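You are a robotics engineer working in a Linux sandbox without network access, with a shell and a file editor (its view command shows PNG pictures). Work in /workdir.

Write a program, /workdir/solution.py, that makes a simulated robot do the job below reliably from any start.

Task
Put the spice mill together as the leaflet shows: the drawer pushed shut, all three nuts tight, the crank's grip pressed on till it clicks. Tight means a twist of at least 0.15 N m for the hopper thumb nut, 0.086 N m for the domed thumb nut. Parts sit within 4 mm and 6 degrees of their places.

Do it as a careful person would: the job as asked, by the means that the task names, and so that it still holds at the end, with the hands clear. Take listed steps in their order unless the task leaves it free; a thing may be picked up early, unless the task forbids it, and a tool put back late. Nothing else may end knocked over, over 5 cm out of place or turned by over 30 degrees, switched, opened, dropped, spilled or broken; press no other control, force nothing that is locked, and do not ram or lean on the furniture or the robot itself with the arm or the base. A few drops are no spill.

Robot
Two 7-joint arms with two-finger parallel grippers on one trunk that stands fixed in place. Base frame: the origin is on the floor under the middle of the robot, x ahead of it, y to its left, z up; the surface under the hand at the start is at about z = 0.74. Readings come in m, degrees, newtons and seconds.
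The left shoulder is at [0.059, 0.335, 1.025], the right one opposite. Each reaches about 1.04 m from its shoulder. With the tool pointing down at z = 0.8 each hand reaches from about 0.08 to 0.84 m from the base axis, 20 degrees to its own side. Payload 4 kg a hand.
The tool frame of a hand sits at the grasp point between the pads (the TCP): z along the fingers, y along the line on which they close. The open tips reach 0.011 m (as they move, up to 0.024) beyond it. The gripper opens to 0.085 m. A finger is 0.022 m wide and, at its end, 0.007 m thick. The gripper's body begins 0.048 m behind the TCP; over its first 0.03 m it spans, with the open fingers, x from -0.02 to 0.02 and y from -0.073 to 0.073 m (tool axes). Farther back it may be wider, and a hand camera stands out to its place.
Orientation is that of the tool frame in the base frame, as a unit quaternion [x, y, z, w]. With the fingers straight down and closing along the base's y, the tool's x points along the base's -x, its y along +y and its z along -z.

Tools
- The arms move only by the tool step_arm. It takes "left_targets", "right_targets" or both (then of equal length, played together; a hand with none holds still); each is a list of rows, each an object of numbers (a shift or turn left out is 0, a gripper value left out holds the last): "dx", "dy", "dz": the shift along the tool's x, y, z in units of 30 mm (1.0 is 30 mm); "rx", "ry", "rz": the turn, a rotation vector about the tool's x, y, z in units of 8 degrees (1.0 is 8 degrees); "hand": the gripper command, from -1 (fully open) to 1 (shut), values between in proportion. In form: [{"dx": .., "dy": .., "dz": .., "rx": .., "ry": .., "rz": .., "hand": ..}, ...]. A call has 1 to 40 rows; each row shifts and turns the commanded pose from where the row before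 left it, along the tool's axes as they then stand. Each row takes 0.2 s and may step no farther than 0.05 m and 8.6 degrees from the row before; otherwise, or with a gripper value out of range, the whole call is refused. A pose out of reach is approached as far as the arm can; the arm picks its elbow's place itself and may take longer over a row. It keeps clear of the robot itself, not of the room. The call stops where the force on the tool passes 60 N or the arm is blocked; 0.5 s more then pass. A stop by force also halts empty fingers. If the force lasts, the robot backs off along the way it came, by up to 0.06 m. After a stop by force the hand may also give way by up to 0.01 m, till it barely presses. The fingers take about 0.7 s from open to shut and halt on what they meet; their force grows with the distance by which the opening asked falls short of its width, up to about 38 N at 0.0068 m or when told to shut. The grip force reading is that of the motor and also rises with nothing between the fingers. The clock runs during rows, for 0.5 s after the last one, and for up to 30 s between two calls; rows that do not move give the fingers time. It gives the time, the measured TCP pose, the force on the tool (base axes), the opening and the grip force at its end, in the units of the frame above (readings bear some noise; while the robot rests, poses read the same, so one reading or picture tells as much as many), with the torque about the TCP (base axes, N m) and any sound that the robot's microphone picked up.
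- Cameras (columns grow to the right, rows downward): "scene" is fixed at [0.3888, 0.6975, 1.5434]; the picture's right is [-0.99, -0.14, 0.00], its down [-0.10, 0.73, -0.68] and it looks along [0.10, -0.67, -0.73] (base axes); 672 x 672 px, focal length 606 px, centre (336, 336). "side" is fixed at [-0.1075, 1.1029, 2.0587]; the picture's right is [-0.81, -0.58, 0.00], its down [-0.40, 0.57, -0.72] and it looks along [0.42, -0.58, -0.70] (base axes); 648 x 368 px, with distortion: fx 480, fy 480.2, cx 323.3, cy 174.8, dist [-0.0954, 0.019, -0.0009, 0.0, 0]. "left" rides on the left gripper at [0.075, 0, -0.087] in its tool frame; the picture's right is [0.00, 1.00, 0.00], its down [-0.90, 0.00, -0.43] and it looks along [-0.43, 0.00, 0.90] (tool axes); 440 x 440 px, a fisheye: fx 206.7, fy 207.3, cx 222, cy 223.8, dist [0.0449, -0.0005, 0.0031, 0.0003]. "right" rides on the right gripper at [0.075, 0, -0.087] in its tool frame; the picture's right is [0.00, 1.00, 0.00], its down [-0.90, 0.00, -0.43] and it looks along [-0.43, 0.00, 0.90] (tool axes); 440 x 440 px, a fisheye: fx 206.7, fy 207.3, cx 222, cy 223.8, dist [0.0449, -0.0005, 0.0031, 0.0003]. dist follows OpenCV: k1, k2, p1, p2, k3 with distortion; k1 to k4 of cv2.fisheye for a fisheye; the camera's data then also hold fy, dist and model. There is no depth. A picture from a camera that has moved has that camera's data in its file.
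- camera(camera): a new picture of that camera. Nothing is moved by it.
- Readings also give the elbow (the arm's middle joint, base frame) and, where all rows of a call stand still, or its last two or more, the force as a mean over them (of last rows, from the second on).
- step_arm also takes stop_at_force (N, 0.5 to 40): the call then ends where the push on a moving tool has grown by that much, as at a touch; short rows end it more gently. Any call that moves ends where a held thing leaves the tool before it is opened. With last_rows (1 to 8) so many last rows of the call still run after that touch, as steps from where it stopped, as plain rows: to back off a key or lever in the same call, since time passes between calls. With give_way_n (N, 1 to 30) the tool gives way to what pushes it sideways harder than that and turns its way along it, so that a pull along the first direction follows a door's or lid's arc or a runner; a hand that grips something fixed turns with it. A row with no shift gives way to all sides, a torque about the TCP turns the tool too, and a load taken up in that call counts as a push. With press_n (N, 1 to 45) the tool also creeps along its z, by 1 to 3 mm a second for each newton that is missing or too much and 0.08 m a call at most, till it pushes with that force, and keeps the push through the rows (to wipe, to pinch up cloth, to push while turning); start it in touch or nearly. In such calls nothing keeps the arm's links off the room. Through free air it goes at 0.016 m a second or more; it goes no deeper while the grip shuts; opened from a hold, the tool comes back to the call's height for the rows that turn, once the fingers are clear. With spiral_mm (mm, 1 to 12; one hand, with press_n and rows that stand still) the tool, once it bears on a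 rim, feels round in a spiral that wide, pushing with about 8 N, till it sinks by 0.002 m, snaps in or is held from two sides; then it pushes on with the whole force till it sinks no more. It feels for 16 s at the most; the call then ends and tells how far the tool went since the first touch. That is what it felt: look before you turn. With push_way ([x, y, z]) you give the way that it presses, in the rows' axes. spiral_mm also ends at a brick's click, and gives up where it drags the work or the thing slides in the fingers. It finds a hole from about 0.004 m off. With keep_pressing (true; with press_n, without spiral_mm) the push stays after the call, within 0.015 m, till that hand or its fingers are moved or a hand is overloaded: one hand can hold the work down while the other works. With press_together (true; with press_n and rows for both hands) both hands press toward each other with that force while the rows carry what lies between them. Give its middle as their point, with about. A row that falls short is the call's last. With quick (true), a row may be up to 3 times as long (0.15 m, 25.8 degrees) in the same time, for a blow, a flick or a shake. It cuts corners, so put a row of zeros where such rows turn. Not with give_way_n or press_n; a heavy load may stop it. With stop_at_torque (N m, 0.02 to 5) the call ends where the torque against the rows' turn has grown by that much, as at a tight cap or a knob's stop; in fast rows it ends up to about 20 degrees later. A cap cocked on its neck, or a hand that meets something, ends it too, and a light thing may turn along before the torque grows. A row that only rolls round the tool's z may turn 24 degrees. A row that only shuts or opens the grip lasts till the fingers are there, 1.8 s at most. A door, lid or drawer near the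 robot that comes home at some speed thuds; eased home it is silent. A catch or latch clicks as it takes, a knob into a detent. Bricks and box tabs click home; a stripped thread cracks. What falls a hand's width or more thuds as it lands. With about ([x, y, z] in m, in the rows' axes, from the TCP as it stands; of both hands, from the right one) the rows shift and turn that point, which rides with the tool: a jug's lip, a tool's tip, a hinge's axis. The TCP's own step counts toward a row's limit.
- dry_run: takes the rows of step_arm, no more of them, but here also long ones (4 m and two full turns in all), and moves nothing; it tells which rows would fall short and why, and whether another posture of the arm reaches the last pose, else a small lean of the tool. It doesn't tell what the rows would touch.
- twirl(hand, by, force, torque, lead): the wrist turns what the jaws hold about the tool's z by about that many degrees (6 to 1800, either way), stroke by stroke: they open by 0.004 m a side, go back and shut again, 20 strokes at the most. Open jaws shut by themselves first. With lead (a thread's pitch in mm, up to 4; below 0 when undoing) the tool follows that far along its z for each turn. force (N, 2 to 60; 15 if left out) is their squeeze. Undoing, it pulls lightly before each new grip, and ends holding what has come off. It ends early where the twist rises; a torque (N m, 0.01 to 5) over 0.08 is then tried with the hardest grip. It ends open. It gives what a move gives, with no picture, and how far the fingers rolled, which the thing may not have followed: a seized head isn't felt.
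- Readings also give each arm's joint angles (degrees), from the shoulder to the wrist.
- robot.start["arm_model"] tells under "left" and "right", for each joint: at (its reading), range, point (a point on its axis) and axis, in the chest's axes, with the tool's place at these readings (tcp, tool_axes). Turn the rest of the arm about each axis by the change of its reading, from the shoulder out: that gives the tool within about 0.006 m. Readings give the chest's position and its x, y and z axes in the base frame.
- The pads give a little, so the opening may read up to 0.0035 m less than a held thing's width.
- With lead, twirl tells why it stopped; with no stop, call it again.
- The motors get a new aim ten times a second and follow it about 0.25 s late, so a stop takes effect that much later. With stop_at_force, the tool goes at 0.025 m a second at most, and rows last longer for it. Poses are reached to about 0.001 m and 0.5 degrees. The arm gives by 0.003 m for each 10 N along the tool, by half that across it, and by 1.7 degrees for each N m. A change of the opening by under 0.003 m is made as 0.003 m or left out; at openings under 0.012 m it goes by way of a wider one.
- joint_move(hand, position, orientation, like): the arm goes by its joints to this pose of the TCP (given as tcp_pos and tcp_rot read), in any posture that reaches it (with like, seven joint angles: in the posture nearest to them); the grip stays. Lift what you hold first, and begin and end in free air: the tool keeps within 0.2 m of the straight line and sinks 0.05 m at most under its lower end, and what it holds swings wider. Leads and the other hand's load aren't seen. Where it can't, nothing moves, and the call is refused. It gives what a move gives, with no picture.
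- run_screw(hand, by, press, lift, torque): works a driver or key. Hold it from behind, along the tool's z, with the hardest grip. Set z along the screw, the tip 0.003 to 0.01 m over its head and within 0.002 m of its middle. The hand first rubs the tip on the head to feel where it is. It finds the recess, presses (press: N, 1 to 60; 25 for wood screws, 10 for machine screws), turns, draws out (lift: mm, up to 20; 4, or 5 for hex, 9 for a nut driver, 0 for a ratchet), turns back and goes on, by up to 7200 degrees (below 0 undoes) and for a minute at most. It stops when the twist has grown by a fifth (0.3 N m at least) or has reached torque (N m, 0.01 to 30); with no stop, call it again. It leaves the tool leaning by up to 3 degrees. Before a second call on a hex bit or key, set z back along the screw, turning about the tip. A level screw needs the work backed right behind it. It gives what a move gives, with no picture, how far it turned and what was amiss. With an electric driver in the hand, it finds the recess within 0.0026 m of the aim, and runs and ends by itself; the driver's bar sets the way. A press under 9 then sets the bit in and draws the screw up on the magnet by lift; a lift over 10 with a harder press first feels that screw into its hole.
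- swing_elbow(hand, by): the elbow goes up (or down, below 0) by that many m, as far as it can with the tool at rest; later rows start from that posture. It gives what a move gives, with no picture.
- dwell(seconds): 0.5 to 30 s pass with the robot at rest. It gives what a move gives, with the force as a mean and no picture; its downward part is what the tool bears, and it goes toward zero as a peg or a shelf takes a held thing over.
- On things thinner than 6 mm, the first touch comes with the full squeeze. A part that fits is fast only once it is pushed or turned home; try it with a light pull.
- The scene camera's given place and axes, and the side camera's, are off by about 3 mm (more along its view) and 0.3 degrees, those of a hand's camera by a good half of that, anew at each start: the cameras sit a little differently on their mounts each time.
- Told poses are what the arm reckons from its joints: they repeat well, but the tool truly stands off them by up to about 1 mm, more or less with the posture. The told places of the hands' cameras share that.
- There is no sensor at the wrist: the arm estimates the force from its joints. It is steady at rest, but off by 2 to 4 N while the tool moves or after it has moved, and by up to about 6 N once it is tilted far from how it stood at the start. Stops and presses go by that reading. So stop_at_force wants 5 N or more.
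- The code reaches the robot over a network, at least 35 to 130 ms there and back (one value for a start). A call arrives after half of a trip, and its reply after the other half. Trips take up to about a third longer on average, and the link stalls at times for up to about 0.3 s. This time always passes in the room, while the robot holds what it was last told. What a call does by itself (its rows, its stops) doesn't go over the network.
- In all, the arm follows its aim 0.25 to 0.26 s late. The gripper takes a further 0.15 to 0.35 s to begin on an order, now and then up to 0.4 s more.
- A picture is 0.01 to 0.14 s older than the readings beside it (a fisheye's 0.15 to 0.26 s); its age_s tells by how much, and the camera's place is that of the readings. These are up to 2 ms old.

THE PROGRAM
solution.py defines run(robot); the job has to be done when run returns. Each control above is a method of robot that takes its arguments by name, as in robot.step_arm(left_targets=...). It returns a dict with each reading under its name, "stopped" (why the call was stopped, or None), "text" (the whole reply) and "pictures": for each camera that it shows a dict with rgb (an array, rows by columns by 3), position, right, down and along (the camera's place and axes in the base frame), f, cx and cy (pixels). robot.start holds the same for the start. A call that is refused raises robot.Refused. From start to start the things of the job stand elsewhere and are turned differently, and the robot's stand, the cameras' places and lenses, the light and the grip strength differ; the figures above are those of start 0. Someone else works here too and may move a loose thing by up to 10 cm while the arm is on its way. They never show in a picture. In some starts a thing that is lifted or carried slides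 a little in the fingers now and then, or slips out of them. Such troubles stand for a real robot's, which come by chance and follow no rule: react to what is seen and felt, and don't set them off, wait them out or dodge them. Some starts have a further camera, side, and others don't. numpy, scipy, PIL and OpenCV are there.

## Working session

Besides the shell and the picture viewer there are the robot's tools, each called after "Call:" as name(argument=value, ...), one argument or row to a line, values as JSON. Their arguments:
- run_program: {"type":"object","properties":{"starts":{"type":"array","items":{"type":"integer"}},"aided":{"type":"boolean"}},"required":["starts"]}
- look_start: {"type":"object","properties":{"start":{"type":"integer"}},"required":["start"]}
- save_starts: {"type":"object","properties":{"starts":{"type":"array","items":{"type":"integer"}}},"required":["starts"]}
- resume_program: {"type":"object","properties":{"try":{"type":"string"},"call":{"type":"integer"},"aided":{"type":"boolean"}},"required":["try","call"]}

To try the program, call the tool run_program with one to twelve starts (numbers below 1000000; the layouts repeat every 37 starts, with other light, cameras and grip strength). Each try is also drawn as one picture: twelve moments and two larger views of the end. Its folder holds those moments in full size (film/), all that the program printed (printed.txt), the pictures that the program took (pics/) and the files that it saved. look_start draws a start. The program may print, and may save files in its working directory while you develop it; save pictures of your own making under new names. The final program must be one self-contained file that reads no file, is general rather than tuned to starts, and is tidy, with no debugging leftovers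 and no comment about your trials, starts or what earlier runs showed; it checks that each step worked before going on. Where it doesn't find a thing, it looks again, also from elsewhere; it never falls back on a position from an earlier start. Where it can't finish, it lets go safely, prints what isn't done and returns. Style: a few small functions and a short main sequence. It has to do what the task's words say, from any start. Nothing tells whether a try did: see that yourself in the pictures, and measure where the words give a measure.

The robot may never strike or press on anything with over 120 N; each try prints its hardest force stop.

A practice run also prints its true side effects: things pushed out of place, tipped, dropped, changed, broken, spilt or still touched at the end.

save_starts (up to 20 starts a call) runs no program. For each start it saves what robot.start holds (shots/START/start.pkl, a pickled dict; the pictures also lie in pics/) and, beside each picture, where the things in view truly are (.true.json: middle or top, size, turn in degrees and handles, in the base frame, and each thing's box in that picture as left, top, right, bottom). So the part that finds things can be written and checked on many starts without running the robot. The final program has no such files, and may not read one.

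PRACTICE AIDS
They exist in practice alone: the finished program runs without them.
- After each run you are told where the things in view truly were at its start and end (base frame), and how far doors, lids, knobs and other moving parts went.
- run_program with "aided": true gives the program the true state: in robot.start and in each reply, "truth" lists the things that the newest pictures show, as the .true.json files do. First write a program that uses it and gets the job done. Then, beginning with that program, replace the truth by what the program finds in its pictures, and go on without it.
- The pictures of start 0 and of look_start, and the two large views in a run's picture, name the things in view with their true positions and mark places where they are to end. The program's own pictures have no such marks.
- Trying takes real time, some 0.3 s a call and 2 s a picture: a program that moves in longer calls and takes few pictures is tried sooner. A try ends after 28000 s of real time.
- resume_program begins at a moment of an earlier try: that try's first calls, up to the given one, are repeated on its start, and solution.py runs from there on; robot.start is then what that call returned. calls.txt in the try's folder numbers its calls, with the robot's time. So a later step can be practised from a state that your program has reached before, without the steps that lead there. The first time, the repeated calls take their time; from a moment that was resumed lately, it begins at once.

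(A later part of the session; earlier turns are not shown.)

```bash
cd /workdir; cat src/a_geometry.py src/b_parts.py src/d_arm.py
```

```text
"""Assembles the spice mill. Lengths are in mm, angles in degrees, poses are 4 x 4 matrices."""
import contextlib
import copy
import dataclasses
import functools
import itertools
import operator
import re
import time

import cv2
import numpy as np
from scipy import ndimage
from scipy.spatial import cKDTree
from scipy.spatial.transform import Rotation

# ---------------------------------------------------------------- poses

X, Y, Z = np.eye(3)
first = operator.itemgetter(0)


def unit(v):
    return v / (np.linalg.norm(v, axis=-1, keepdims=True) + 1e-12)


def shift(x=0.0, y=0.0, z=0.0):
    pose = np.eye(4)
    pose[:3, 3] = x, y, z
    return pose


def turn(axis, degrees):
    pose = np.eye(4)
    pose[:3, :3] = Rotation.from_rotvec(np.radians(degrees) * np.asarray(axis, float)).as_matrix()
    return pose


def inv(pose):
    return np.linalg.inv(pose)


def apply(pose, points):
    return np.asarray(points, float) @ pose[:3, :3].T + pose[:3, 3]


def rotvec(pose):
    return np.degrees(Rotation.from_matrix(pose[:3, :3]).as_rotvec())


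def tilt_of(pose):
    return np.degrees(np.arccos(np.clip(pose[2, 2], -1, 1)))


def is_level(pose):
    return bool(abs(wrap(tilt_of(pose), 180)) < 1)


def heading(vector):
    return np.degrees(np.arctan2(vector[1], vector[0]))


def wrap(angle, period=360):
    return (angle + period / 2) % period - period / 2


def grid(xs, ys):
    return np.array([(x, y, 0) for x in xs for y in ys], float)


def upright(pose):
    """The pose with its z axis set vertical by the shortest turn."""
    level = turn(unit(np.cross(pose[:3, 2], Z)), tilt_of(pose)) @ pose
    level[:3, 3] = pose[:3, 3]
    return level


# ---------------------------------------------------------------- shapes

class Box:
    bands = ()

    def __init__(self, x, y, z):
        self.low, self.high = np.array([x, y, z], float).T

    def inside(self, points):
        return np.all((points >= self.low) & (points <= self.high), -1)

    def creases(self, spacing):
        """Points on the edges, each with the normals of the two faces that meet there."""
        middle, half, axes = (self.low + self.high) / 2, (self.high - self.low) / 2, np.eye(3)
        for k, a, b in itertools.product(range(3), (-1, 1), (-1, 1)):
            count = max(1, round(2 * half[k] / spacing))
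            along = (np.arange(count)[:, None] + 0.5) / count * 2 - 1
            one, other = a * axes[k - 1], b * axes[k - 2]
            for point in middle + half * (along * axes[k] + one + other):
                yield point, one, other


class Lathe:
    """A turned solid; its profile runs anticlockwise through (radius, height) pairs."""

    def __init__(self, profile, pose=np.eye(4)):
        self.profile, self.pose = np.array(profile, float).reshape(-1, 2), pose
        ends = np.roll(self.profile, -1, 0)
        self.normals = unit(ends - self.profile) @ [[0, -1], [1, 0]]
        self.bands = [band for band in zip(self.profile, ends, self.normals) if band[2][0] > 0.1]
        r, z = self.profile[:, 0].max(), self.profile[:, 1]
        corners = apply(pose, [[-r, -r, z.min()], [r, r, z.max()]])
        self.low, self.high = corners.min(0), corners.max(0)

    def inside(self, points):
        local = apply(inv(self.pose), points)
        r, z, odd = np.hypot(local[..., 0], local[..., 1]), local[..., 2], False
        for (r0, z0), (r1, z1) in zip(self.profile, np.roll(self.profile, -1, 0)):
            if z0 != z1:
                odd = odd ^ (((z0 > z) != (z1 > z)) & (r < r0 + (z - z0) * (r1 - r0) / (z1 - z0)))
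        return odd

    def creases(self, spacing):
        for (r, z), one, other in zip(self.profile, np.roll(self.normals, 1, 0), self.normals):
            count = max(10, round(2 * np.pi * r / spacing)) if r > 0 else 0
            for angle in np.linspace(0, 2 * np.pi, count, endpoint=False):
                plane = np.array([[np.cos(angle), np.sin(angle), 0], Z]) @ self.pose[:3, :3].T
                yield (r, z) @ plane + self.pose[:3, 3], one @ plane, other @ plane

    def contour(self, eye, spacing):
        """Where the view from eye grazes the round faces: points, tangents and normals."""
        e = apply(inv(self.pose), eye)
        for start, end, normal in self.bands:
            cosine = (start[0] - normal[1] * (e[2] - start[1]) / normal[0]) / (np.hypot(e[0], e[1]) + 1e-9)
            count = max(1, round(np.hypot(*(end - start)) / spacing))
            for side in (-1, 1) if abs(cosine) < 1 else ():
                angle = np.arctan2(e[1], e[0]) + side * np.arccos(cosine)
                plane = np.array([[np.cos(angle), np.sin(angle), 0], Z]) @ self.pose[:3, :3].T
                points = (start + (np.arange(count)[:, None] + 0.5) / count * (end - start)) @ plane
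                yield np.stack(np.broadcast_arrays(points + self.pose[:3, 3], unit(end - start) @ plane,
                                                   normal @ plane), 1)


def tube(inner, outer, low, high, pose=np.eye(4)):
    return Lathe([inner, low, outer, low, outer, high, inner, high], pose)


class Shape:
    """A union of boxes and turned solids that tells which of its edges an eye sees."""

    def __init__(self, *solids, spacing=2.0, cell=0.5):
        self.solids, self.spacing, self.cell = solids, spacing, cell
        self.low = np.min([s.low for s in solids], 0) - 1.25 * cell
        self.high = np.max([s.high for s in solids], 0) + 2 * cell
        self.middle = (self.low + self.high) / 2
        points, one, other = np.array([c for s in solids for c in s.creases(spacing)]).transpose(1, 0, 2)
        outward = unit(one + other)
        flush = self.inside(points + 0.2 * one - 0.1 * other) | self.inside(points + 0.2 * other - 0.1 * one)
        square = np.abs(np.sum(one * other, 1)) < 0.3
        real = ~(flush & square) | self.inside(points + 0.2 * outward)
        self.edges = np.stack([points, unit(np.cross(one, other)), outward], 1)[real]
        self.faces = np.stack([one, other], 1)[real]
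        self.cells = np.zeros(np.ceil((self.high - self.low) / cell).astype(int), bool)
        for solid in solids:
            part = tuple(map(slice, *(((np.array([solid.low, solid.high]) - self.low) / cell).astype(int) + [[0], [1]])))
            self.cells[part] |= solid.inside(self.low + cell * (np.moveaxis(np.mgrid[part], 0, -1) + 0.5))
        skin = self.low + cell * (np.argwhere(self.cells & ~ndimage.binary_erosion(self.cells)) + 0.5)
        _, sparse = np.unique(np.floor(skin / (1.5 * spacing)), axis=0, return_index=True)
        self.skin = np.concatenate([skin[sparse], points])

    def inside(self, points):
        return np.any([s.inside(points) for s in self.solids], 0)

    def hides(self, points, eye):
        """Which points lie behind or in this shape, seen from eye."""
        rays = eye - points
        length = np.linalg.norm(rays, axis=1, keepdims=True)
        rays = rays / length + 1e-9
        bounds = np.stack([self.low - points, self.high - points]) / rays
        near, far = np.maximum(bounds.min(0).max(1), 1.5 * self.cell), np.minimum(bounds.max(0).min(1), length[:, 0])
        hit = near < far
        if hit.any():
            steps = near[hit, None] + (far - near)[hit, None] * np.linspace(0, 1, 48) ** 1.5
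            index = (points[hit, None] + steps[..., None] * rays[hit, None] - self.low) / self.cell
            index = np.clip(index.astype(int), 0, np.array(self.cells.shape) - 1)
            hit[hit] = self.cells[index[..., 0], index[..., 1], index[..., 2]].any(1)
        return hit

    def outline(self, eye):
        """The visible edge points with their tangents and outward directions, and which of them bound the shape."""
        facing = np.einsum('nkj,nj->nk', self.faces, unit(eye - self.edges[:, 0])) > 0.03
        sharp = np.sum(self.faces[:, 0] * self.faces[:, 1], 1) < 0.75
        shown = np.where(sharp, facing.any(1), facing.sum(1) == 1)
        edges = np.concatenate([self.edges[shown]] + [
            line for s in self.solids if s.bands for line in s.contour(eye, self.spacing)])
        lifted = edges[:, 0] + 1.2 * self.cell * edges[:, 2]
        seen = ~self.hides(lifted, eye)
        buried = ~seen & self.inside(lifted)
        if buried.any():
            seen[buried] = ~self.hides(edges[buried, 0] + 3 * self.cell * unit(eye - edges[buried, 0]), eye)
        return edges[seen]

    @functools.cache
    def sketch(self, direction):
        """A sparse outline as seen from afar in a direction."""
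        edges = self.outline(self.middle + 300 * unit(np.array(direction)))
        return edges[::len(edges) // 70 + 1]


class Wire:
    """Straight edges that are always in sight, each given by its two ends."""

    def __init__(self, lines, spacing):
        self.edges = np.array([(point, unit(end - start), 0 * end) for start, end in np.array(lines, float)
                               for point in np.linspace(start, end, round(np.linalg.norm(end - start) / spacing) + 1)])

    def outline(self, eye):
        return self.edges


# ---------------------------------------------------------------- the things on the table

TABLE_TOP, BOARD_TOP = 740.0, 752.0
FLOOR, DECK, STUD, STUD_TOP, CRANK_SEAT, CRANK_PIN = 8.0, 66.0, 55.15, 84.0, 62.0, 85.0
NUT_SEAT, DOME_SEAT, THREAD = DECK + 4, DECK + 74, 5.5
GREY, WALNUT, BEECH, BRASS = (0.01, 0.02), (0.29, 0.22), (0.27, 0.39), (0.25, 0.8)  # log of red / green and green / blue


def square(half, low, high):
    return Box((-half, half), (-half, half), (low, high))


def rod(radius, low, high, pose=np.eye(4)):
    return Lathe([0, low, radius, low, radius, high, 0, high], pose)


def pair(x, y, z):
    """A box and its mirror image across x = 0."""
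    return Box(x, y, z), Box((-x[1], -x[0]), y, z)


def all_round(pose, step=15):
    return [pose @ turn(Z, angle) for angle in range(0, 360, step)]


@dataclasses.dataclass(eq=False)
class Hold:
    pose: np.ndarray  # of the hand, in the frame of the thing
    width: float  # between the fingers
    length: float  # of the line along which the pads touch the thing


@dataclasses.dataclass(eq=False)
class Thing:
    """Something on the table. Its own z axis points up when it stands on its foot, which is at z = 0."""

    name: str
    shape: Shape
    tint: tuple = GREY
    radius: float = 0  # of its body
    period: int = 0  # it looks the same when turned by this angle; 0 for a round thing
    tilts: tuple = (0,)  # at which it can lie
    width: float = 0  # between the fingers
    tips: float = 0  # the height of the fingertips when it is held from above
    band: tuple = ()  # the heights between which the fingers can hold it from the side
    seats: list = ()  # the poses in the case to which it may be brought
    entry: float = 0  # how far over its seat it meets what guides it there
    handles: tuple = (np.eye(4),)  # where it is held across the y axis; the first suits its mounting
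    pose: np.ndarray = None  # None while it is not known where it is
    seat: np.ndarray = None  # its pose in the case, once it is mounted
    turned: float = 0  # how far it has been screwed on

    @property
    def core(self):
        return np.array([0, 0, self.shape.middle[2] if self.tint is not GREY else 8])

    @property
    def elbowroom(self):
        """How far from the case its core has to be for the hand to get at it."""
        return 62 if tilt_of(self.pose) > 20 or self.name == "crank" else self.radius + 24 + 20 * (self.name == "drawer")

    def alike(self, pose):
        """The poses that look the same as this one."""
        return all_round(pose, self.period or 15)

    def holds(self):
        """The holds from above, of which the first two suit its mounting, then those from the side and by the ends."""
        def hand(height, lean, spin, bite, width):
            return shift(z=height) @ turn(Y, -lean) @ turn(Z, spin) @ DOWN @ shift(z=bite - tip_reach(width))

        holds = [Hold(handle @ hand(self.tips + abs(lean) / 9, lean, spin, 0, self.width), self.width, 12 - abs(lean) / 1.5)
                 for lean in (0, 12, -12) for handle in self.handles for spin in (0, 180)]
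        leans = range(-45, 46, 15) if self.period else range(0, 181, 10)
        for height, lean, spin, bite in itertools.product(np.linspace(*self.band, 5)[1:4], leans, (0, 180), (2, 6)) if self.band else ():
            pose = hand(height, lean, spin, bite, self.width)
            x, _, z = apply(inv(pose), np.outer(np.arange(*self.band) + 0.5, Z)).T
            depth = tip_reach(self.width) - z
            length = np.sum((depth > 0.5) & (np.abs(x) < np.minimum(10, 5 + depth)))
            holds += [Hold(handle @ pose, self.width, min(length, 12)) for handle in self.handles
                      if length >= 5 and hand_gap(handle @ pose, self.width + 3, self.shape.skin) > 0]
        tall = self.shape.edges[:, 0, 2].max()
        if not self.period and tall < 50:
            holds += [Hold(hand(tall / 2, 90, spin, 5, tall), tall, 7) for spin in (90, 270)]
        return holds


def make_things():
    case = Shape(square(69.8, 0, 9.6), square(69.8, 56.3, 65.5), *pair((47.5, 60), (-58.5, 58.5), (9.6, 56.3)),
                 Box((-47.5, 47.5), (46, 58.5), (9.6, 56.3)), tube(22, 26, 65.5, 71.5),
                 Box((-22, 22), (-4.3, 4.3), (64, 66.2)),
                 rod(3, 65.5, STUD_TOP, shift(STUD, STUD)), rod(3, 65.5, STUD_TOP, shift(-STUD, -STUD)),
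                 spacing=3, cell=1)
    drawer = Shape(*pair((41, 46), (-52, 52), (0, 43.4)), Box((-41, 41), (-52, -47), (0, 43.4)),
                   Box((-41, 41), (47, 52), (0, 43.4)), Box((-41, 41), (-47, 47), (0, 5)),
                   Lathe([0, 0, 3, 0, 3, 8, 9, 10, 9, 16, 6, 18, 0, 18], shift(0, -52, 23.5) @ turn(X, 90)),
                   spacing=3, cell=1)
    spindle = Shape(Lathe([0, 0, 13.7, 0, 13.7, 2.6, 5, 18.6, 5, CRANK_SEAT, 0, CRANK_SEAT]),
                    square(3.5, CRANK_SEAT, 73), rod(3, 73, 85), spacing=1.5)
    hopper = Shape(Lathe([26.7, 0, 30, 0, 30, 14, 41, 48, 38, 48, 26.7, 12]), tube(5.8, 11, 40, 54),
                   *pair((9, 38), (-4.8, 4.8), (46, 49.7)), *pair((29, 74), (-7.8, 7.8), (0, 3.8)),
                   tube(3.7, 10.3, 0, 3.8, shift(78)), tube(3.7, 10.3, 0, 3.8, shift(-78)), cell=0.7)
    crank = Shape(*pair((4, 11), (-11, 11), (0, 11.8)), Box((-4, 4), (-11, -4), (0, 11.8)),
                  Box((-4, 4), (4, 11), (0, 11.8)), Box((11, 79), (-6.6, 6.6), (0, 6)),
                  rod(10, 0, 6, shift(CRANK_PIN)), rod(2.8, 6, 19.3, shift(CRANK_PIN)), spacing=1.5)
    nut = Shape(Lathe([2.8, 0, 7, 0, 7, 5.3, 11, 5.3, 11, 17, 2.8, 17]), spacing=1.5)
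    dome = Shape(Lathe([3, 0, 12, 0, 12, 12, 10.5, 12, 9, 17.3, 3.6, 21, 0, 21, 0, 12, 3, 12]), spacing=1.5)
    grip = Shape(Lathe([3, 0, 8.8, 0, 8.8, 15, 12.8, 19.6, 13.7, 28.8, 11.9, 31.6, 6.4, 36, 0, 36, 0, 14, 3, 14]),
                 spacing=1.5)
    board = Shape(Box((-165, 165), (-300, 300), (0, 12)), Box((-100, -60), (-129, -121), (12, 20)),
                  Box((-100, -60), (-192, -184), (12, 20)), spacing=5, cell=2)
< truncated lines 329-334 >
...ing("leaflet", leaflet),
              Thing("case", case, WALNUT, 70, 360, (0,), 52, DECK + 0.7, handles=all_round(np.eye(4), 30)[:6]),
              Thing("drawer", drawer, BEECH, 46, 360, (0,), 5, 34, (22, 44), [shift(0, -130, FLOOR)], handles=walls),
              Thing("hopper", hopper, BRASS, 41, 180, (0,), 22, 39, (40, 54), deck[3::12], 46),
              Thing("grip", grip, BEECH, 14, 0, (0, 80, 138, 180), 27, 16, (20, 31), top, 12.5),
              Thing("domed nut", dome, BRASS, 12, 0, (0, 90, 120, 150), 24, 3, (0, 12), top, 6.5),
              Thing("crank", crank, GREY, 11, 360, (0,), 22, 2, (0, 12), top, 23),
              Thing("ring", Shape(tube(15, 21, 0, 15.5)), GREY, 21, 0, (0, 90), 42, 7.5, (0, 16), deck, 6),
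              Thing("spindle", spindle, GREY, 14, 0, (0, 98, 70, 57), 10, 45, (24, 44), deck, 16),
              Thing("first nut", nut, GREY, 11, 0, (0, 90, 180), 22, 9, (5, 17), studs[0], 8.5),
              Thing("second nut", nut, GREY, 11, 0, (0, 90, 180), 22, 9, (5, 17), studs[1], 8.5)]
    return {thing.name: thing for thing in things}


# ---------------------------------------------------------------- the hand

FULL_OPENING = 85.0
DOWN = turn(Y, 180)
CAMERA_MOUNT = shift(75, 0, -87.3) @ turn(Y, -25.46) @ turn(Z, 90)
PAD_EDGES = np.array([[-11, 42.93, -24.3, -11, 42.93, 5.7], [-6, 43, 11.06, 6, 43, 11.06],
                      [11, 44.5, 7.44, 11, 48, 7.44], [11, 49.52, -24.3, 11, 49.52, 5.7],
                      [11, 44.32, -24.3, 11, 44.32, 5.7], [11, 44.5, -26.86, 11, 48.5, -26.86]]).reshape(-1, 2, 3)
OPEN_PADS = Wire(np.concatenate([PAD_EDGES, PAD_EDGES * [1, -1, 1]]), 1.0)
CORNERS = np.array(list(itertools.product((0, 1), repeat=3)))


def tip_reach(opening):
    """How far the fingertips stand beyond the TCP."""
    return np.sqrt(57 ** 2 - (opening / 2 - 6) ** 2) - 32.8


def hand_boxes(opening):
    """The half of the hand at y > 0 as boxes (low and high corner): finger, links, palm, wrist and fittings."""
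    y, z = opening / 2, tip_reach(opening)
    return np.array([[-6, y, z - 4, 6, y + 7, z], [-11, y, z - 10, 11, y + 7.5, z - 3.6],
                     [-11, y, z - 38, 11, y + 13, z - 10],
                     [-15, y + 2, z - 50, 15, y + 26, z - 35], [-20, y, z - 68, 20, min(73, y + 45), z - 50],
                     [-20, 0, -100, 20, 44, -48], [-20, 0, -100, 20, 73, z - 68], [-40, 0, -200, 40, 40, -100],
                     [-47, 0, -370, 47, 47, -200], [-58, 0, -124, -37, 20, -82], [37, 0, -125, 99, 15, -81],
                     [38, 0, -182, 86, 47, -129]]).reshape(-1, 2, 3)


def box_corners(boxes):
    corners = boxes[:, CORNERS, np.arange(3)]
    return np.concatenate([corners, corners * [1, -1, 1]])


def hand_gap(tool, opening, points):
    """How near the hand comes to any of the points, up to 40 mm."""
    boxes, local = hand_boxes(opening), apply(inv(tool), points)
    local[:, 1] = np.abs(local[:, 1])
    near = local[np.all((local > boxes[:, 0].min(0) - 40) & (local < boxes[:, 1].max(0) + 40), 1), None]
    return np.sqrt(np.square(np.maximum(np.maximum(boxes[:, 0] - near, near - boxes[:, 1]), 0)).sum(2).min(initial=1600))


# ---------------------------------------------------------------- the arms

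CRUISE, UPPER_ARM, FOREARM, WRIST, SWIVEL = 1000.0, 421.0, 314.5, 310.0, -20.0


class Trouble(Exception):
    """A step went wrong, so that it has to be tried afresh."""


def lean_and_yaw(tool):
    """Splits a hand's orientation into its lean from straight down (a rotation vector) and its yaw."""
    swing = unit(np.cross(-Z, tool[:3, 2])) * (180 - tilt_of(tool))
    return np.r_[swing, heading(-(turn(swing, -1) @ tool)[:3, 0])]


def at_height(pose, height):
    return shift(z=height - pose[2, 3]) @ pose


def between(start, goal, pace):
    """The poses of a straight move from start to goal, pace mm apart."""
    step = np.r_[goal[:3, 3] - start[:3, 3], rotvec(goal @ inv(start))]
    count = int(max(np.linalg.norm(step[:3]) / pace, np.linalg.norm(step[3:]) / min(8.2, pace))) + 1
    return [nudged(start, step * (k + 1) / count, start[:3, 3]) for k in range(count)]


class Arm:
    def __init__(self, robot, name, bench):
        self.robot, self.name, self.bench = robot, name, bench
        self.side = 1 if name == "left" else -1
        self.shoulder = 1000 * np.array(robot.start["chest position"]) + (59, 335 * self.side, 0)
        self.mount, self.cast, self.busy = CAMERA_MOUNT, 0, False
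        self.held, self.hold, self.in_hand = None, None, None
        self.home = shift(330, 420 * self.side, 1040) @ turn(Z, 120 * self.side) @ DOWN
        self.read(robot.start)
        self.aim = self.pose

    @property
    def partner(self):
        return self.bench.arms[self is self.bench.arms[0]]

    @property
    def load(self):
        """The pose of what the hand holds."""
        return self.pose @ self.in_hand

    def stretch(self, wrist):
        return np.linalg.norm(wrist - self.shoulder, axis=-1)

    def spans(self, goal):
        """Whether goal is within the arm's length and away from where the other hand is parked."""
        ends = apply(goal, [0 * Z, -WRIST * Z])
        return 280 < self.stretch(ends[1]) < 730 and np.hypot(*(ends - self.partner.home[:3, 3]).T[:2]).min() > 220

    def drawn_in(self, pose):
        """The pose shifted toward the shoulder till the arm reaches it with ease."""
        wrist = apply(pose, -WRIST * Z) - self.shoulder
        excess = np.hypot(*wrist[:2]) - np.sqrt(705 ** 2 - wrist[2] ** 2)
        return shift(*-max(0, excess) * unit(wrist[:2])) @ pose

    def solve(self, goal):
        """Joint angles with the elbow up and the wrist bent down that about reach goal, or None."""
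        if not self.spans(goal):
            return None
        wrist = apply(goal, -WRIST * Z) - self.shoulder
        elbow = np.degrees(np.arccos((wrist @ wrist - UPPER_ARM ** 2 - FOREARM ** 2) / (2 * UPPER_ARM * FOREARM)))
        forearm = turn(Z, SWIVEL * self.side) @ turn(Y, elbow)
        x, y, z = UPPER_ARM * Z + FOREARM * forearm[:3, 2]
        out = np.sqrt(max(0, wrist[:2] @ wrist[:2] - y ** 2))
        yaw, pitch = heading(wrist) - heading((out, y)), heading((wrist[2], out)) - heading((z, x))
        hand = inv(turn(Z, yaw) @ turn(Y, pitch) @ forearm) @ goal @ turn(Z, 180)
        twist, bend, roll = Rotation.from_matrix(hand[:3, :3]).as_euler("ZYZ", degrees=True)
        joints = np.array([-self.side * yaw, pitch, SWIVEL, elbow, self.side * twist, bend, self.side * roll])
        return joints if abs(twist) < 120 and 15 < bend < 112 and abs(roll) < 160 else None

    def read(self, reply):
        self.reply, self.stopped = reply, reply["stopped"]
        self.pose = shift(*1000 * np.array(reply[self.name + "_tcp_pos"]))
        self.pose[:3, :3] = Rotation.from_quat(reply[self.name + "_tcp_rot"]).as_matrix()
        self.opening, self.joints = 1000 * reply[self.name + "_grip_width"], reply[self.name + "_joint angles"]
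        self.bench.sounds += str(reply.get("heard", ""))

    def rows(self, poses):
        steps = [inv(a) @ b for a, b in zip([self.aim, *poses], poses)]
        rows = [dict(zip(("dx", "dy", "dz", "rx", "ry", "rz"), np.r_[s[:3, 3] / 30, rotvec(s) / 8].tolist())) for s in steps]
        return {self.name + "_targets": rows}

    def follow(self, poses, **options):
        """Moves through the poses; tells whether the hand got to the last one without a stop."""
        for batch in (poses[k:k + 40] for k in range(0, len(poses), 40)):
            self.read(self.robot.step_arm(**self.rows(batch), **options))
            yielded = self.stopped or "press_n" in options or "give_way_n" in options
            self.aim = self.pose if yielded else batch[-1]
            self.check_load()
            if self.stopped:
                return False
        return True

    def line(self, goal, pace=25, **options):
        return self.follow(between(self.aim, goal, pace), **options)

    def rise(self, height, pace=25, **options):
        return self.line(shift(z=height) @ self.aim, pace, **options)

    def roll(self, steps):
        """Turns the hand about its own axis by each of the steps."""
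        self.follow([self.aim @ turn(Z, angle) for angle in np.cumsum(steps)])

    def settle(self, goal, like=None):
        """Goes to goal by the joints, which is more exact than a straight move."""
        self.read(self.robot.joint_move(hand=self.name, position=(goal[:3, 3] / 1000).tolist(),
                                        orientation=Rotation.from_matrix(goal[:3, :3]).as_quat().tolist(),
                                        like=list(map(float, self.joints if like is None else like))))
        self.aim = self.pose if self.stopped else goal
        self.check_load()
        if self.stopped:
            raise Trouble(f"the {self.name} hand was stopped: {self.stopped}")

    def set_fingers(self, opening):
        self.read(self.robot.step_arm(**{self.name + "_targets": [{"hand": float(np.clip(1 - 2 * opening / FULL_OPENING, -1, 1))}]}))

    def twirl(self, angle, torque):
        """Screws on what is between the fingers; tells how far they rolled and whether the twist rose to torque."""
        self.read(self.robot.twirl(hand=self.name, by=angle, lead=1.0, force=15, torque=torque))
        self.aim = self.pose
        if self.stopped and "twist" not in self.stopped:
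            raise Trouble(f"the turning ended early: {self.stopped}")
        return self.reply.get("fingers rolled", 0), "torque asked" in (self.stopped or "")

    def check_load(self):
        if self.held and (self.opening < max(1.5, self.hold.width - 8) or re.search("left the|slipped out", self.stopped or "")):
            lost, self.held = self.held, None
            self.bench.put(lost, None)
            raise Trouble(f"the {lost.name} slipped out of the fingers")
        if self.held:
            self.bench.put(self.held, self.load)

    def release(self):
        self.held = None
        self.set_fingers(self.hold.width + 10)

    def withdraw(self, distance=40):
        self.line(self.aim @ shift(z=-distance), 10)

    def park(self):
        """Takes the hand out of the way, and the arm back to an easy posture."""
        if self.aim is not self.home:
            self.go(self.home, 30)
            self.settle(self.home, self.solve(self.home))

    def look(self):
        time.sleep(0.4)  # a picture is older than its readings, so the hand has to be at rest for a moment
        picture, tool = self.robot.camera(camera=self.name)["pictures"][self.name], np.eye(4)
        tool[:3, :3] = Rotation.from_matrix(np.stack([picture[k] for k in ("right", "down", "along")], 1)).as_matrix()
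        tool = tool @ inv(CAMERA_MOUNT)
        tool[:3, 3] = self.pose[:3, 3]
        view = View(picture, tool @ self.mount, tool, self.opening)
        view.tint -= self.cast
        return view

    def calibrate(self, views):
        """Learns how the camera sits on its mount from where the open pads show in the views."""
        unmasked = [copy.copy(view) for view in views]
        for view in unmasked:
            view.place(self.mount)
            view.free = np.ones_like(view.free)
        pads = [fit(OPEN_PADS, shift(*start), unmasked, [5, 5, 5, 0.01, 0.01, 0.01])
                for start in itertools.product((-3, 0, 3), (-2, 0, 2), (-4, 0, 4))]
        self.mount = inv(max(pads, key=lambda pose: support(OPEN_PADS, pose, unmasked)[0])) @ self.mount
        for view in views:
            view.place(view.tool @ self.mount)

    def clearance(self, tool):
        return self.bench.clearance(tool, self.opening, self.held, self.in_hand)

    def sole(self, tool):
        """The height of the lowest point of the load, or of the empty hand."""
        points = apply(self.in_hand, self.held.shape.skin) if self.held else box_corners(hand_boxes(self.opening))
        return apply(tool, points)[..., 2].min()

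    def route(self, goal, winding, margin):
        """Poses from here to goal, over the loose parts, and raised wherever the hand or its load comes near something."""
        start, end = lean_and_yaw(self.aim), lean_and_yaw(goal)
        end[3] = start[3] + winding + wrap(end[3] - start[3] - winding)
        way, swing = goal[:3, 3] - self.aim[:3, 3], end - start
        count = int(max(np.linalg.norm(way) / 22, (np.linalg.norm(swing[:3]) + abs(swing[3])) / 8)) + 1
        poses, heights, floor = [], [], self.bench.skyline(self.held) if np.hypot(*way[:2]) > 50 else 0
        for share in np.linspace(0, 1, count + 1):
            angles = start + share * swing
            poses.append(shift(*self.aim[:3, 3] + share * way) @ turn(angles[:3], 1) @ turn(Z, angles[3]) @ DOWN)
            lifts = np.arange(max(0, floor - self.sole(poses[-1])), 300, 8)
            clear = (lift for lift in lifts if self.clearance(shift(z=lift) @ poses[-1]) >= margin)
            heights.append(poses[-1][2, 3] + (next(clear, 300) if 0 < share < 1 else 0))
        heights = np.minimum(np.maximum.accumulate(heights), np.maximum.accumulate(heights[::-1])[::-1])
        path = [self.aim]
        for pose, height in zip(poses[1:], heights[1:]):
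            pose, climb = at_height(pose, height), height - path[-1][2, 3]
            if abs(climb) > abs(way[2]) / count + 1:
                corner = at_height(path[-1], height) if climb > 0 else at_height(pose, path[-1][2, 3])
                path += between(path[-1], corner, 25)
            path += between(path[-1], pose, 25)
        return path[1:]

    def in_reach(self, path):
        sparse = path[::-1][::len(path) // 40 + 1][::-1]
        return "fall short" not in self.robot.dry_run(**self.rows(sparse))["text"]

    def go(self, goal, margin=20):
        """Takes the hand to goal, clear of everything; by the joints, high up, if the posture has to change."""
        joints = self.solve(goal)
        if joints is None:
            raise Trouble(f"the {self.name} hand does not reach where it is needed")
        path = self.route(goal, self.side * (self.joints[6] - joints[6]), margin)
        if self.joints[5] < 0 or abs(self.joints[2] - joints[2]) > 45 or not self.in_reach(path):
            height = max(CRUISE, *(pose[2, 3] for pose in path))
            self.follow(self.route(self.drawn_in(at_height(self.aim, height)), 0, margin))
            self.settle(self.drawn_in(shift(*goal[:2, 3], height) @ turn(Z, lean_and_yaw(goal)[3]) @ DOWN), joints)
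            path = self.route(goal, 0, margin)
        floor = self.bench.skyline(self.held) - 8
        low = len(list(itertools.takewhile(lambda pose: self.sole(pose) < floor, path[::-1])))
        if not (self.follow(path[:len(path) - low]) and self.follow(path[len(path) - low:], stop_at_force=10)
                and np.linalg.norm(self.pose[:3, 3] - goal[:3, 3]) < 12):
            self.aim = self.pose
            raise Trouble(f"the {self.name} hand did not get to its goal: {self.stopped}")
        self.settle(goal)
```

```bash
cd /workdir; cat src/c_vision.py src/e_bench.py src/f_search.py
```

```text
# ---------------------------------------------------------------- pictures

OPPONENT = np.array([[1, 1, 1], [2.4, -2.4, 0], [1.2, 1.2, -2.4]], np.float32).T / 3


class View:
    """A picture of a hand's fisheye camera, with the pose of that camera and of the hand."""

    def __init__(self, picture, pose, tool, opening):
        self.tool = tool
        self.place(pose)
        self.focal, self.centre = np.array([picture["f"], picture["fy"]]), np.array([picture["cx"], picture["cy"]])
        self.bend = np.append(picture["dist"][::-1], 1.0)
        self.rgb = cv2.GaussianBlur(picture["rgb"].astype(np.float32), (0, 0), 0.5)
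        self.image = self.rgb @ OPPONENT
        self.tint = -np.diff(np.log(self.rgb + 10), axis=2)
        self.free = np.zeros(self.rgb.shape[:2], np.uint8)
        self.free[4:-4, 4:-4] = 1
        self.free &= cv2.circle(np.zeros_like(self.free), tuple(self.centre.astype(int)), 240, 1, -1)
        for corners in box_corners(hand_boxes(opening)[:7]).astype(float):
            frame = (corners[:, None] + np.linspace(0, 1, 5)[:, None, None, None] * (corners - corners[:, None]))
            cv2.fillConvexPoly(self.free, cv2.convexHull(self.project(apply(tool, frame.reshape(-1, 3))).astype(np.int32)), 0)

    def place(self, pose):
        self.eye, self.from_base = pose[:3, 3], inv(pose)

    def project(self, points):
        local = apply(self.from_base, points)
        radius = np.hypot(local[..., :1], local[..., 1:2]) + 1e-9
        angle = np.minimum(np.arctan2(radius, local[..., 2:]), 1.6)
        return self.centre + self.focal * local[..., :2] / radius * angle * np.polyval(self.bend, angle ** 2)

    def index(self, pixels):
        index = np.clip(np.rint(pixels).astype(int), 0, np.array(self.free.shape[::-1]) - 1)
        return index[..., 1], index[..., 0]

    def shows(self, pixels):
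        return self.free[self.index(pixels)] > 0

    def ridges(self):
        """How clearly an edge runs through each pixel, for each of eight directions."""
        smooth = cv2.GaussianBlur(self.image, (0, 0), 0.6)
        down, right = np.gradient(smooth, axis=(0, 1)) / (smooth[..., :1] + 25)
        slopes = np.array([np.linalg.norm(right * np.cos(a) + down * np.sin(a), axis=2) for a in np.arange(8) * np.pi / 8])
        return np.clip((np.roll(slopes, 4, 0) - slopes) / 0.05 - 0.15, 0, 1).astype(np.float32)

    def knots(self):
        """Where edges of all directions lie close together, as round a small thing."""
        return np.sort([cv2.GaussianBlur(ridge, (0, 0), 5) for ridge in self.ridges], 0)[:4].mean(0)

    def sees(self, points, others=()):
        seen = self.shows(self.project(points))
        for other, place in others:
            if seen.any():
                seen[seen] = ~other.hides(apply(inv(place), points[seen]), apply(inv(place), self.eye))
        return seen

    def tints(self, points, others=()):
        return self.tint[self.index(self.project(points[self.sees(points, others)]))]

    def sample(self, image, pixels):
        pixels = pixels.astype(np.float32)
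        return cv2.remap(image, pixels[..., 0], pixels[..., 1], cv2.INTER_CUBIC, borderMode=cv2.BORDER_REPLICATE)

    def outline(self, shape, pose):
        return shape.outline(apply(inv(pose), self.eye))

    def edges(self, shape, pose, others=()):
        """The edge points of a shape, in its own frame, that this picture should show."""
        edges = self.outline(shape, pose)
        return edges[self.sees(apply(pose, edges[:, 0]), others)]

    def probe(self, edges, pose, reach):
        """For each edge point: its pixel, its normal, and the offset and contrast of the nearest edge across it."""
        pixels = self.project(apply(pose, edges[:, 0]))
        along = unit(self.project(apply(pose, edges[:, 0] + 0.1 * edges[:, 1])) - pixels)
        normal = along @ [[0, 1], [-1, 0]]
        offsets = np.arange(-reach - 1, reach + 1.1, 0.5)
        line = pixels[:, None] + offsets[:, None] * normal[:, None]
        before, middle, after = (self.sample(self.image, line + k * along[:, None]) for k in (-1, 0, 1))
        level = middle[:, 1:-1, 0] + 25
        across = np.linalg.norm((before + middle + after)[:, 2:] - (before + middle + after)[:, :-2], axis=2) / 3
        slope = across / level
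        left, peak, right = across[:, :-2], across[:, 1:-1], across[:, 2:]
        contrast = (slope - np.linalg.norm(after - before, axis=2)[:, 1:-1] / 2 / level)[:, 1:-1]
        merit = np.sqrt(np.clip(contrast, 0, 0.15)) * np.exp(-(offsets[2:-2] / reach) ** 2)
        merit *= (peak >= left) & (peak > right)
        best = np.arange(len(edges)), merit.argmax(1)
        fine = 0.25 * (left - right)[best] / np.minimum((left + right - 2 * peak)[best], -1e-6)
        return pixels, normal, offsets[2:-2][best[1]] + np.clip(fine, -0.5, 0.5), contrast[best] * (merit[best] > 0)


def nudged(pose, step, pivot):
    """The pose turned about pivot and shifted, by a step given in the base frame."""
    return shift(*pivot + step[:3]) @ turn(step[3:], 1) @ shift(*-pivot) @ pose


def fit(shape, pose, views, slack, others=(), reaches=(5, 4, 3, 2, 2, 1.5), frame=None):
    """Draws a shape onto the edges in the views; slack is how far it may shift along and turn about the frame's axes."""
    frame = shift(*pose[:3, 3]) if frame is None else frame
    axes, pivot = np.kron(np.eye(2), frame[:3, :3]), frame[:3, 3]
    prior, total = axes @ np.diag(1 / np.square(slack)) @ axes.T, np.zeros(6)
    for count, reach in enumerate(reaches):
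        if count % 3 == 0:
            outlines = [(view, view.edges(shape, pose, others)) for view in views]
        rows, gaps, weights = [np.zeros((0, 6))], [[]], [[]]
        for view, edges in outlines:
            if len(edges):
                pixels, normal, offset, contrast = view.probe(edges, pose, reach)
                points = apply(pose, edges[:, 0])
                pull = np.sum((view.project(points + 0.1 * np.eye(3)[:, None]) - pixels) * normal, 2).T / 0.1
                rows.append(np.hstack([pull, np.radians(np.cross(points - pivot, pull))]))
                gaps.append(offset)
                weights.append(np.clip(contrast / 0.06 - 0.15, 0, 1))
        rows, gaps, weights, step = np.vstack(rows), np.concatenate(gaps), np.concatenate(weights), np.zeros(6)
        for width in (reach, reach / 2, reach / 3, reach / 3):
            trust = weights / (1 + ((gaps - rows @ step) / width) ** 2) ** 2 / width ** 2 / 4
            step = np.linalg.solve(rows.T * trust @ rows + prior, rows.T * trust @ gaps - prior @ total)
        pose, pivot, total = nudged(pose, step, pivot), pivot + step[:3], total + step
    return pose


def support(shape, pose, views, others=()):
    """The share of the shape's edges that the views show, and the number of edge points tested."""
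    found = [[]]
    for view in views:
        edges = view.edges(shape, pose, others)
        if len(edges):
            _, _, offset, contrast = view.probe(edges, pose, 1.5)
            found.append(np.clip(contrast / 0.05 - 0.15, 0, 1) * np.exp(-(offset / 1.1) ** 2))
    found = np.concatenate(found)
    return found.sum() / (len(found) + 5), len(found)


def scan(shape, pose, views, offsets):
    """Roughly how well the views show the shape when it is shifted by each of the offsets."""
    found, tested = 0, 0
    for view in views:
        edges = shape.sketch(tuple(np.rint(5 * unit(apply(inv(pose), view.eye) - shape.middle))))
        points = apply(pose, edges[:, 0])
        along = view.project(apply(pose, edges[:, 0] + edges[:, 1])) - view.project(points)
        direction = np.rint(heading(along.T) / 22.5).astype(int) % 8
        index = view.index(view.project(points + offsets[:, None]))
        found = found + np.mean(view.ridges[(direction, *index)] * view.free[index], 1)
        tested = tested + np.mean(view.free[index], 1)
    return found / (tested + 0.3)


# ---------------------------------------------------------------- what stands where

@functools.lru_cache(16)
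def cloud(placed):
    points = [np.zeros((1, 3))] + [apply(np.reshape(pose, (4, 4)), shape.skin) for shape, pose in placed]
    return cKDTree(np.concatenate(points), leafsize=64, balanced_tree=False, compact_nodes=False)


@contextlib.contextmanager
def supposing(poses):
    """Gives things other poses for a while, to try a plan out."""
    before = {thing: thing.pose for thing in poses}
    for thing, pose in poses.items():
        thing.pose = pose
    try:
        yield
    finally:
        for thing, pose in before.items():
            thing.pose = pose


class Bench:
    """The two arms, and what is known of the things on the table."""

    def __init__(self, robot):
        self.sounds = ""  # what the microphone has picked up
        self.arms = [Arm(robot, name, self) for name in ("left", "right")]
        self.things = make_things()
        self.board, self.leaflet, self.case, *self.parts = self.things.values()
        self.asides = itertools.cycle((0, 25, -25))  # each look round is taken from other spots than the last
        self.site = None  # the pose for the case while room has to be kept for it and for the drawer

    def standing(self, *without):
        return [thing for thing in self.things.values() if thing.pose is not None and thing not in without]

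    def riders(self, thing):
        return [part for part in self.parts if thing is self.case and part.seat is not None]

    def put(self, thing, pose):
        """Notes the pose of a thing, and of all that is mounted on it."""
        thing.pose = pose
        for part in self.riders(thing):
            part.pose = None if pose is None else pose @ part.seat

    def ground(self, points, rim=0):
        if self.board.pose is None:
            return np.full(np.shape(points)[:-1], BOARD_TOP)
        x, y, _ = np.moveaxis(apply(inv(self.board.pose), points), -1, 0)
        on_rail = (np.abs(x + 80) < 20 + rim) & (np.abs(np.abs(y + 156.5) - 31.5) < 4 + rim)
        return np.where((np.abs(x) < 165 + rim) & (np.abs(y) < 300 + rim), BOARD_TOP + 8 * on_rail, TABLE_TOP)

    def resting(self, thing, pose):
        """The pose lowered or raised till the thing touches the board or the table."""
        points = apply(pose, thing.shape.edges[:, 0])
        return shift(z=np.max(self.ground(points, -1.5) - points[:, 2])) @ pose

    def obstacles(self, *without):
        return cloud(tuple((thing.shape, tuple(thing.pose.ravel())) for thing in self.standing(*without)))

    def skyline(self, *without):
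        """The height over which the way is free even where a loose part has been moved unseen."""
        return max((BOARD_TOP + part.shape.high[2] if part.pose is None else apply(part.pose, part.shape.skin)[:, 2].max()
                    for part in self.parts if part.seat is None and part not in without), default=BOARD_TOP) + 5

    def headroom(self, tool, opening):
        corners = apply(tool, box_corners(hand_boxes(opening)).reshape(-1, 3))
        return np.min(corners[:, 2] - self.ground(corners, 1))

    def room(self, thing, pose):
        """How near the thing would come to anything else at this pose, up to 40 mm."""
        skin = apply(pose, thing.shape.skin[::len(thing.shape.skin) // 700 + 1])
        return min(40, self.obstacles(thing, *self.riders(thing)).query(skin, distance_upper_bound=40)[0].min())

    def clearance(self, tool, opening, held=None, in_hand=None):
        """How near the hand and its load come to anything, up to 40 mm."""
        gap = min(hand_gap(tool, opening, self.obstacles(held, *self.riders(held)).data), self.headroom(tool, opening))
        if held:
            pose = tool @ in_hand
            return min(gap, self.room(held, pose), pose[2, 3] - self.resting(held, pose)[2, 3])
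        return gap

    def hiders(self, thing, pose):
        """The shapes and poses of what may hide the thing if it has this pose."""
        riders = self.riders(thing)
        return [(part.shape, pose @ part.seat) for part in riders] + [
            (other.shape, other.pose) for other in self.standing(thing, self.board, self.leaflet, *riders)
            if np.linalg.norm(other.pose[:3, 3] - pose[:3, 3]) < 220]


# ---------------------------------------------------------------- finding things in pictures

PLAIN = 0.6  # a match with this much credit leaves no doubt
DRAWER_BODY = Shape(Box((-46, 46), (-52, 52), (0, 43)), spacing=10, cell=2)


def enough(thing):
    """The credit that a match needs; steel stands out less than wood and brass."""
    return 0.38 if thing.tint is GREY else 0.46


def find_sheet(thing, guesses, views, span, step):
    """Finds the board or the leaflet within span of one of the guesses."""
    offsets, scored = grid(*[np.arange(-span, span + 1, step)] * 2), []
    for pose in guesses:
        scores = scan(thing.shape, pose, views, offsets)
        scored.append((scores.max(), shift(*offsets[scores.argmax()]) @ pose))
    scored.sort(key=first, reverse=True)
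    poses = [fit(thing.shape, pose, views, [8, 8, 0.01, 0.01, 0.01, 2]) for _, pose in scored[:10]]
    score, pose = max(((support(thing.shape, pose, views)[0], pose) for pose in poses), key=first)
    if score < 0.2:
        raise Trouble(f"the {thing.name} was not found")
    thing.pose = pose


def find_board(bench, views):
    middles = grid(np.arange(420, 750, 90), np.arange(-100, 300, 90)) + TABLE_TOP * Z
    find_sheet(bench.board, [shift(*p) @ turn(Z, yaw) for p in middles for yaw in range(-12, 13, 2)], views, 42, 7)


def find_leaflet(bench, views):
    guesses = [bench.board.pose @ shift(*p) @ turn(Z, yaw) @ turn(Y, 36)
               for p in grid((215, 275), range(-210, 160, 60)) for yaw in range(-14, 15, 2)]
    find_sheet(bench.leaflet, guesses, views, 30, 5)


def colour_cast(bench, views):
    """The tint in which the views show the grey board."""
    points = apply(bench.board.pose, grid(range(-150, 151, 20), range(-280, 281, 20)) + 12 * Z)
    return np.median(np.concatenate([view.tints(points) for view in views]), 0)


def likeness(thing, tint):
    return np.exp(-np.sum(((tint - thing.tint) / (0.17, 0.25 + thing.tint[1] / 5)) ** 4, -1))


def likely_spots(bench, thing, views):
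    """Where the views agree on the thing's colour or, for a grey thing, on a knot of edges; the best first."""
    xs, ys = np.arange(-260, 300, 4), np.arange(-500, 470, 4)
    points = apply(bench.board.pose, grid(xs, ys))
    points[:, 2] = np.minimum(bench.ground(points), BOARD_TOP) + thing.core[2]
    hiders = [(other.shape, other.pose) for other in bench.standing(thing) if other.radius > 30]
    total, count = 0, 0
    for view in views:
        index = view.index(view.project(points))
        sign = likeness(thing, view.tint) * (5 * view.knots if thing.radius < 30 else 1)
        weight = view.sees(points, hiders) * unit(view.eye - points)[:, 2] ** 2
        total, count = total + weight * np.log(sign[index] + 0.05), count + weight
    signs = np.exp((total - 0.6) / (count + 0.2)) * (apply(inv(bench.leaflet.pose), points - thing.core)[:, 0] < 5)
    signs *= np.abs(points[:, 1]) < 500
    for other in bench.standing(thing):
        signs *= np.linalg.norm(points - apply(other.pose, other.core), axis=1) > 1.2 * other.radius
    signs *= bench.obstacles(thing, bench.board, bench.leaflet).query(points, distance_upper_bound=20)[0] > 8
    signs = cv2.GaussianBlur(signs.reshape(len(xs), -1), (0, 0), thing.radius ** 1.3 / 20)
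    peaks = np.flatnonzero((signs == ndimage.maximum_filter(signs, thing.radius // 2)) & (signs > 0.06))
    return points[peaks[np.argsort(-signs.flat[peaks])]][:7 if thing.tint is GREY else 4]


def ways_to_lie(bench, thing, spot):
    """The poses that the thing may have with its core at spot, also tipped over the board's edge."""
    local = apply(inv(bench.board.pose), spot)[:2]
    axis = np.argmax(np.abs(local) - (165, 300))
    hinge = np.cross(Z, bench.board.pose[:3, axis]) * np.sign(local[axis])
    at_edge = abs(abs(local[axis]) - (165, 300)[axis]) < thing.radius + 12
    step = np.clip(350 / np.abs(thing.shape.high).max(), 6, 20)
    for tip, tilt in itertools.product(np.array([0, 0.5, 1])[:3 if at_edge else 1] * min(30, 800 / thing.radius), thing.tilts):
        for yaw in np.arange(0, 360 if tilt % 180 else thing.period or 1, step):
            yield shift(*spot) @ turn(hinge, tip) @ turn(Z, yaw) @ turn(Y, tilt) @ shift(*-thing.core)


def nearest_views(bench, thing, spot, views, count=4):
    points = spot + grid(*[(-thing.radius, 0, thing.radius)] * 2)
    hiders = bench.hiders(thing, shift(*spot))
    worth = [view.sees(points, hiders).mean() / np.linalg.norm(view.eye - spot) for view in views]
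    return [views[k] for k in np.argsort(worth)[::-1][:count] if worth[k] > 0.3 * max(worth)]


def credit(bench, thing, pose, views):
    """How well edges and colour bear out that the thing has this pose. Glare can wash out the colour of the case."""
    hiders, body = bench.hiders(thing, pose), apply(pose, 0.85 * thing.shape.skin[::7] + 0.15 * thing.shape.middle)
    tints = np.concatenate([view.tints(body, hiders) for view in views])
    colour = likeness(thing, np.median(tints, 0)) if len(tints) else 0
    return support(thing.shape, pose, views, hiders)[0] * max(colour, 0.9 * (thing is bench.case))


def match(bench, thing, spot, views, tries=5):
    """The pose of the thing near spot that the views bear out best, with its credit."""
    views, scored = nearest_views(bench, thing, spot, views), []
    if not views:
        return 0, None
    narrow = grid(*[np.linspace(-1, 1, 13 if thing.radius > 30 else 9) * (5 + thing.radius / 3)] * 2)
    for pose in ways_to_lie(bench, thing, spot):
        offsets = narrow if thing.period or tilt_of(pose) > 1 else grid(*[np.arange(-24, 25, 2)] * 2)
        points = apply(pose, thing.shape.edges[::len(thing.shape.edges) // 80 + 1, 0])
        offsets[:, 2] = np.max(bench.ground(points + offsets[:, None], -1.5) - points[:, 2], 1)
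        scores = scan(thing.shape, pose, views[:3], offsets)
        scored.append((scores.max(), shift(*offsets[scores.argmax()]) @ pose))
    scored.sort(key=first, reverse=True)
    starts = [bench.resting(thing, pose) for _, pose in scored[:tries]]
    score, pose = best_fit(bench, thing, starts + [starts[0] @ turn(X, 1.5)], views, (3, 3, 2, 2, 1.5, 1.5))
    in_sight = max(len(view.edges(thing.shape, pose, bench.hiders(thing, pose))) / (len(view.outline(thing.shape, pose)) + 1) for view in views)
    return score * min(1, in_sight / 0.75), pose


def best_fit(bench, thing, starts, views, reaches):
    """The best of the fits from these starts, with its credit. What stands level on its foot or head stays level."""
    fits = []
    for pose in starts:
        level = is_level(pose)
        slack = [4, 4, 0.01, 0.01, 0.01, 4 if thing.period else 0.01] if level else [4, 4, 0.7, 2, 2, 5]
        pose = fit(thing.shape, pose, views, slack, bench.hiders(thing, pose), reaches)
        if not level and tilt_of(pose) < (2 if thing.period else 6):
            fits.append(best_fit(bench, thing, [bench.resting(thing, upright(pose))], views, reaches))
        else:
            afloat = abs(bench.resting(thing, pose)[2, 3] - pose[2, 3]) > 1.5
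            fits.append((credit(bench, thing, pose, views) + (0.04 if level else -0.04 * afloat), pose))
    return max(fits, key=first)


def confirm(bench, thing, views, needed=None):
    """Refines the pose of a thing that should be about where it was; tells whether it is there."""
    offsets = grid(*[np.arange(-24, 25, 2)] * 2)
    shifted = shift(*offsets[scan(thing.shape, thing.pose, views, offsets).argmax()]) @ thing.pose
    starts = [thing.pose, shifted] + [bench.resting(thing, thing.pose)] * (not is_level(thing.pose))
    score, pose = best_fit(bench, thing, starts, views, (5, 4, 3, 2, 2, 1.5))
    if score > (needed or enough(thing)):
        bench.put(thing, pose)
    return thing.pose is pose


def knob_sign(bench, drawer, pose, views):
    """How much brass the views show where the drawer's knob would be."""
    points = apply(pose, list(itertools.product((-4, 0, 4), (-63, -66, -69), (27, 30))))
    tints = np.concatenate([view.tints(points, [(DRAWER_BODY, pose), *bench.hiders(drawer, pose)]) for view in views])
    return (np.sum(tints[:, 1] > 0.55) + 3) / (len(tints) + 10)


def adopt(bench, thing, score, pose, views):
    """Notes a match if it is good enough, after settling which way round the thing stands."""
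    if score > enough(thing) and thing is bench.case:
        _, pose = best_fit(bench, thing, [pose, pose @ turn(Z, 90)], nearest_views(bench, thing, pose[:3, 3], views), (3, 2, 1.5))
    if score > enough(thing) and thing.name == "drawer":
        pose = max(pose, pose @ turn(Z, 180), key=lambda pose: knob_sign(bench, thing, pose, views))
    bench.put(thing, pose if score > enough(thing) else None)


def search(bench, thing, spots, views):
    """Looks for a thing at the spots; gives the poses that call for a closer look, if it is not plainly at any."""
    found = sorted([match(bench, thing, spot, views) for spot in spots], key=first, reverse=True)
    score, pose = found[0] if found else (0, None)
    adopt(bench, thing, score, pose, views)
    if thing is bench.case or (score > PLAIN and (thing.radius > 12 or tilt_of(pose) < 1 and bench.ground(pose[:3, 3], -25) > TABLE_TOP)):
        return []
    return [pose for other, pose in found[:3] if other > max(0.25, score - 0.12)]
```

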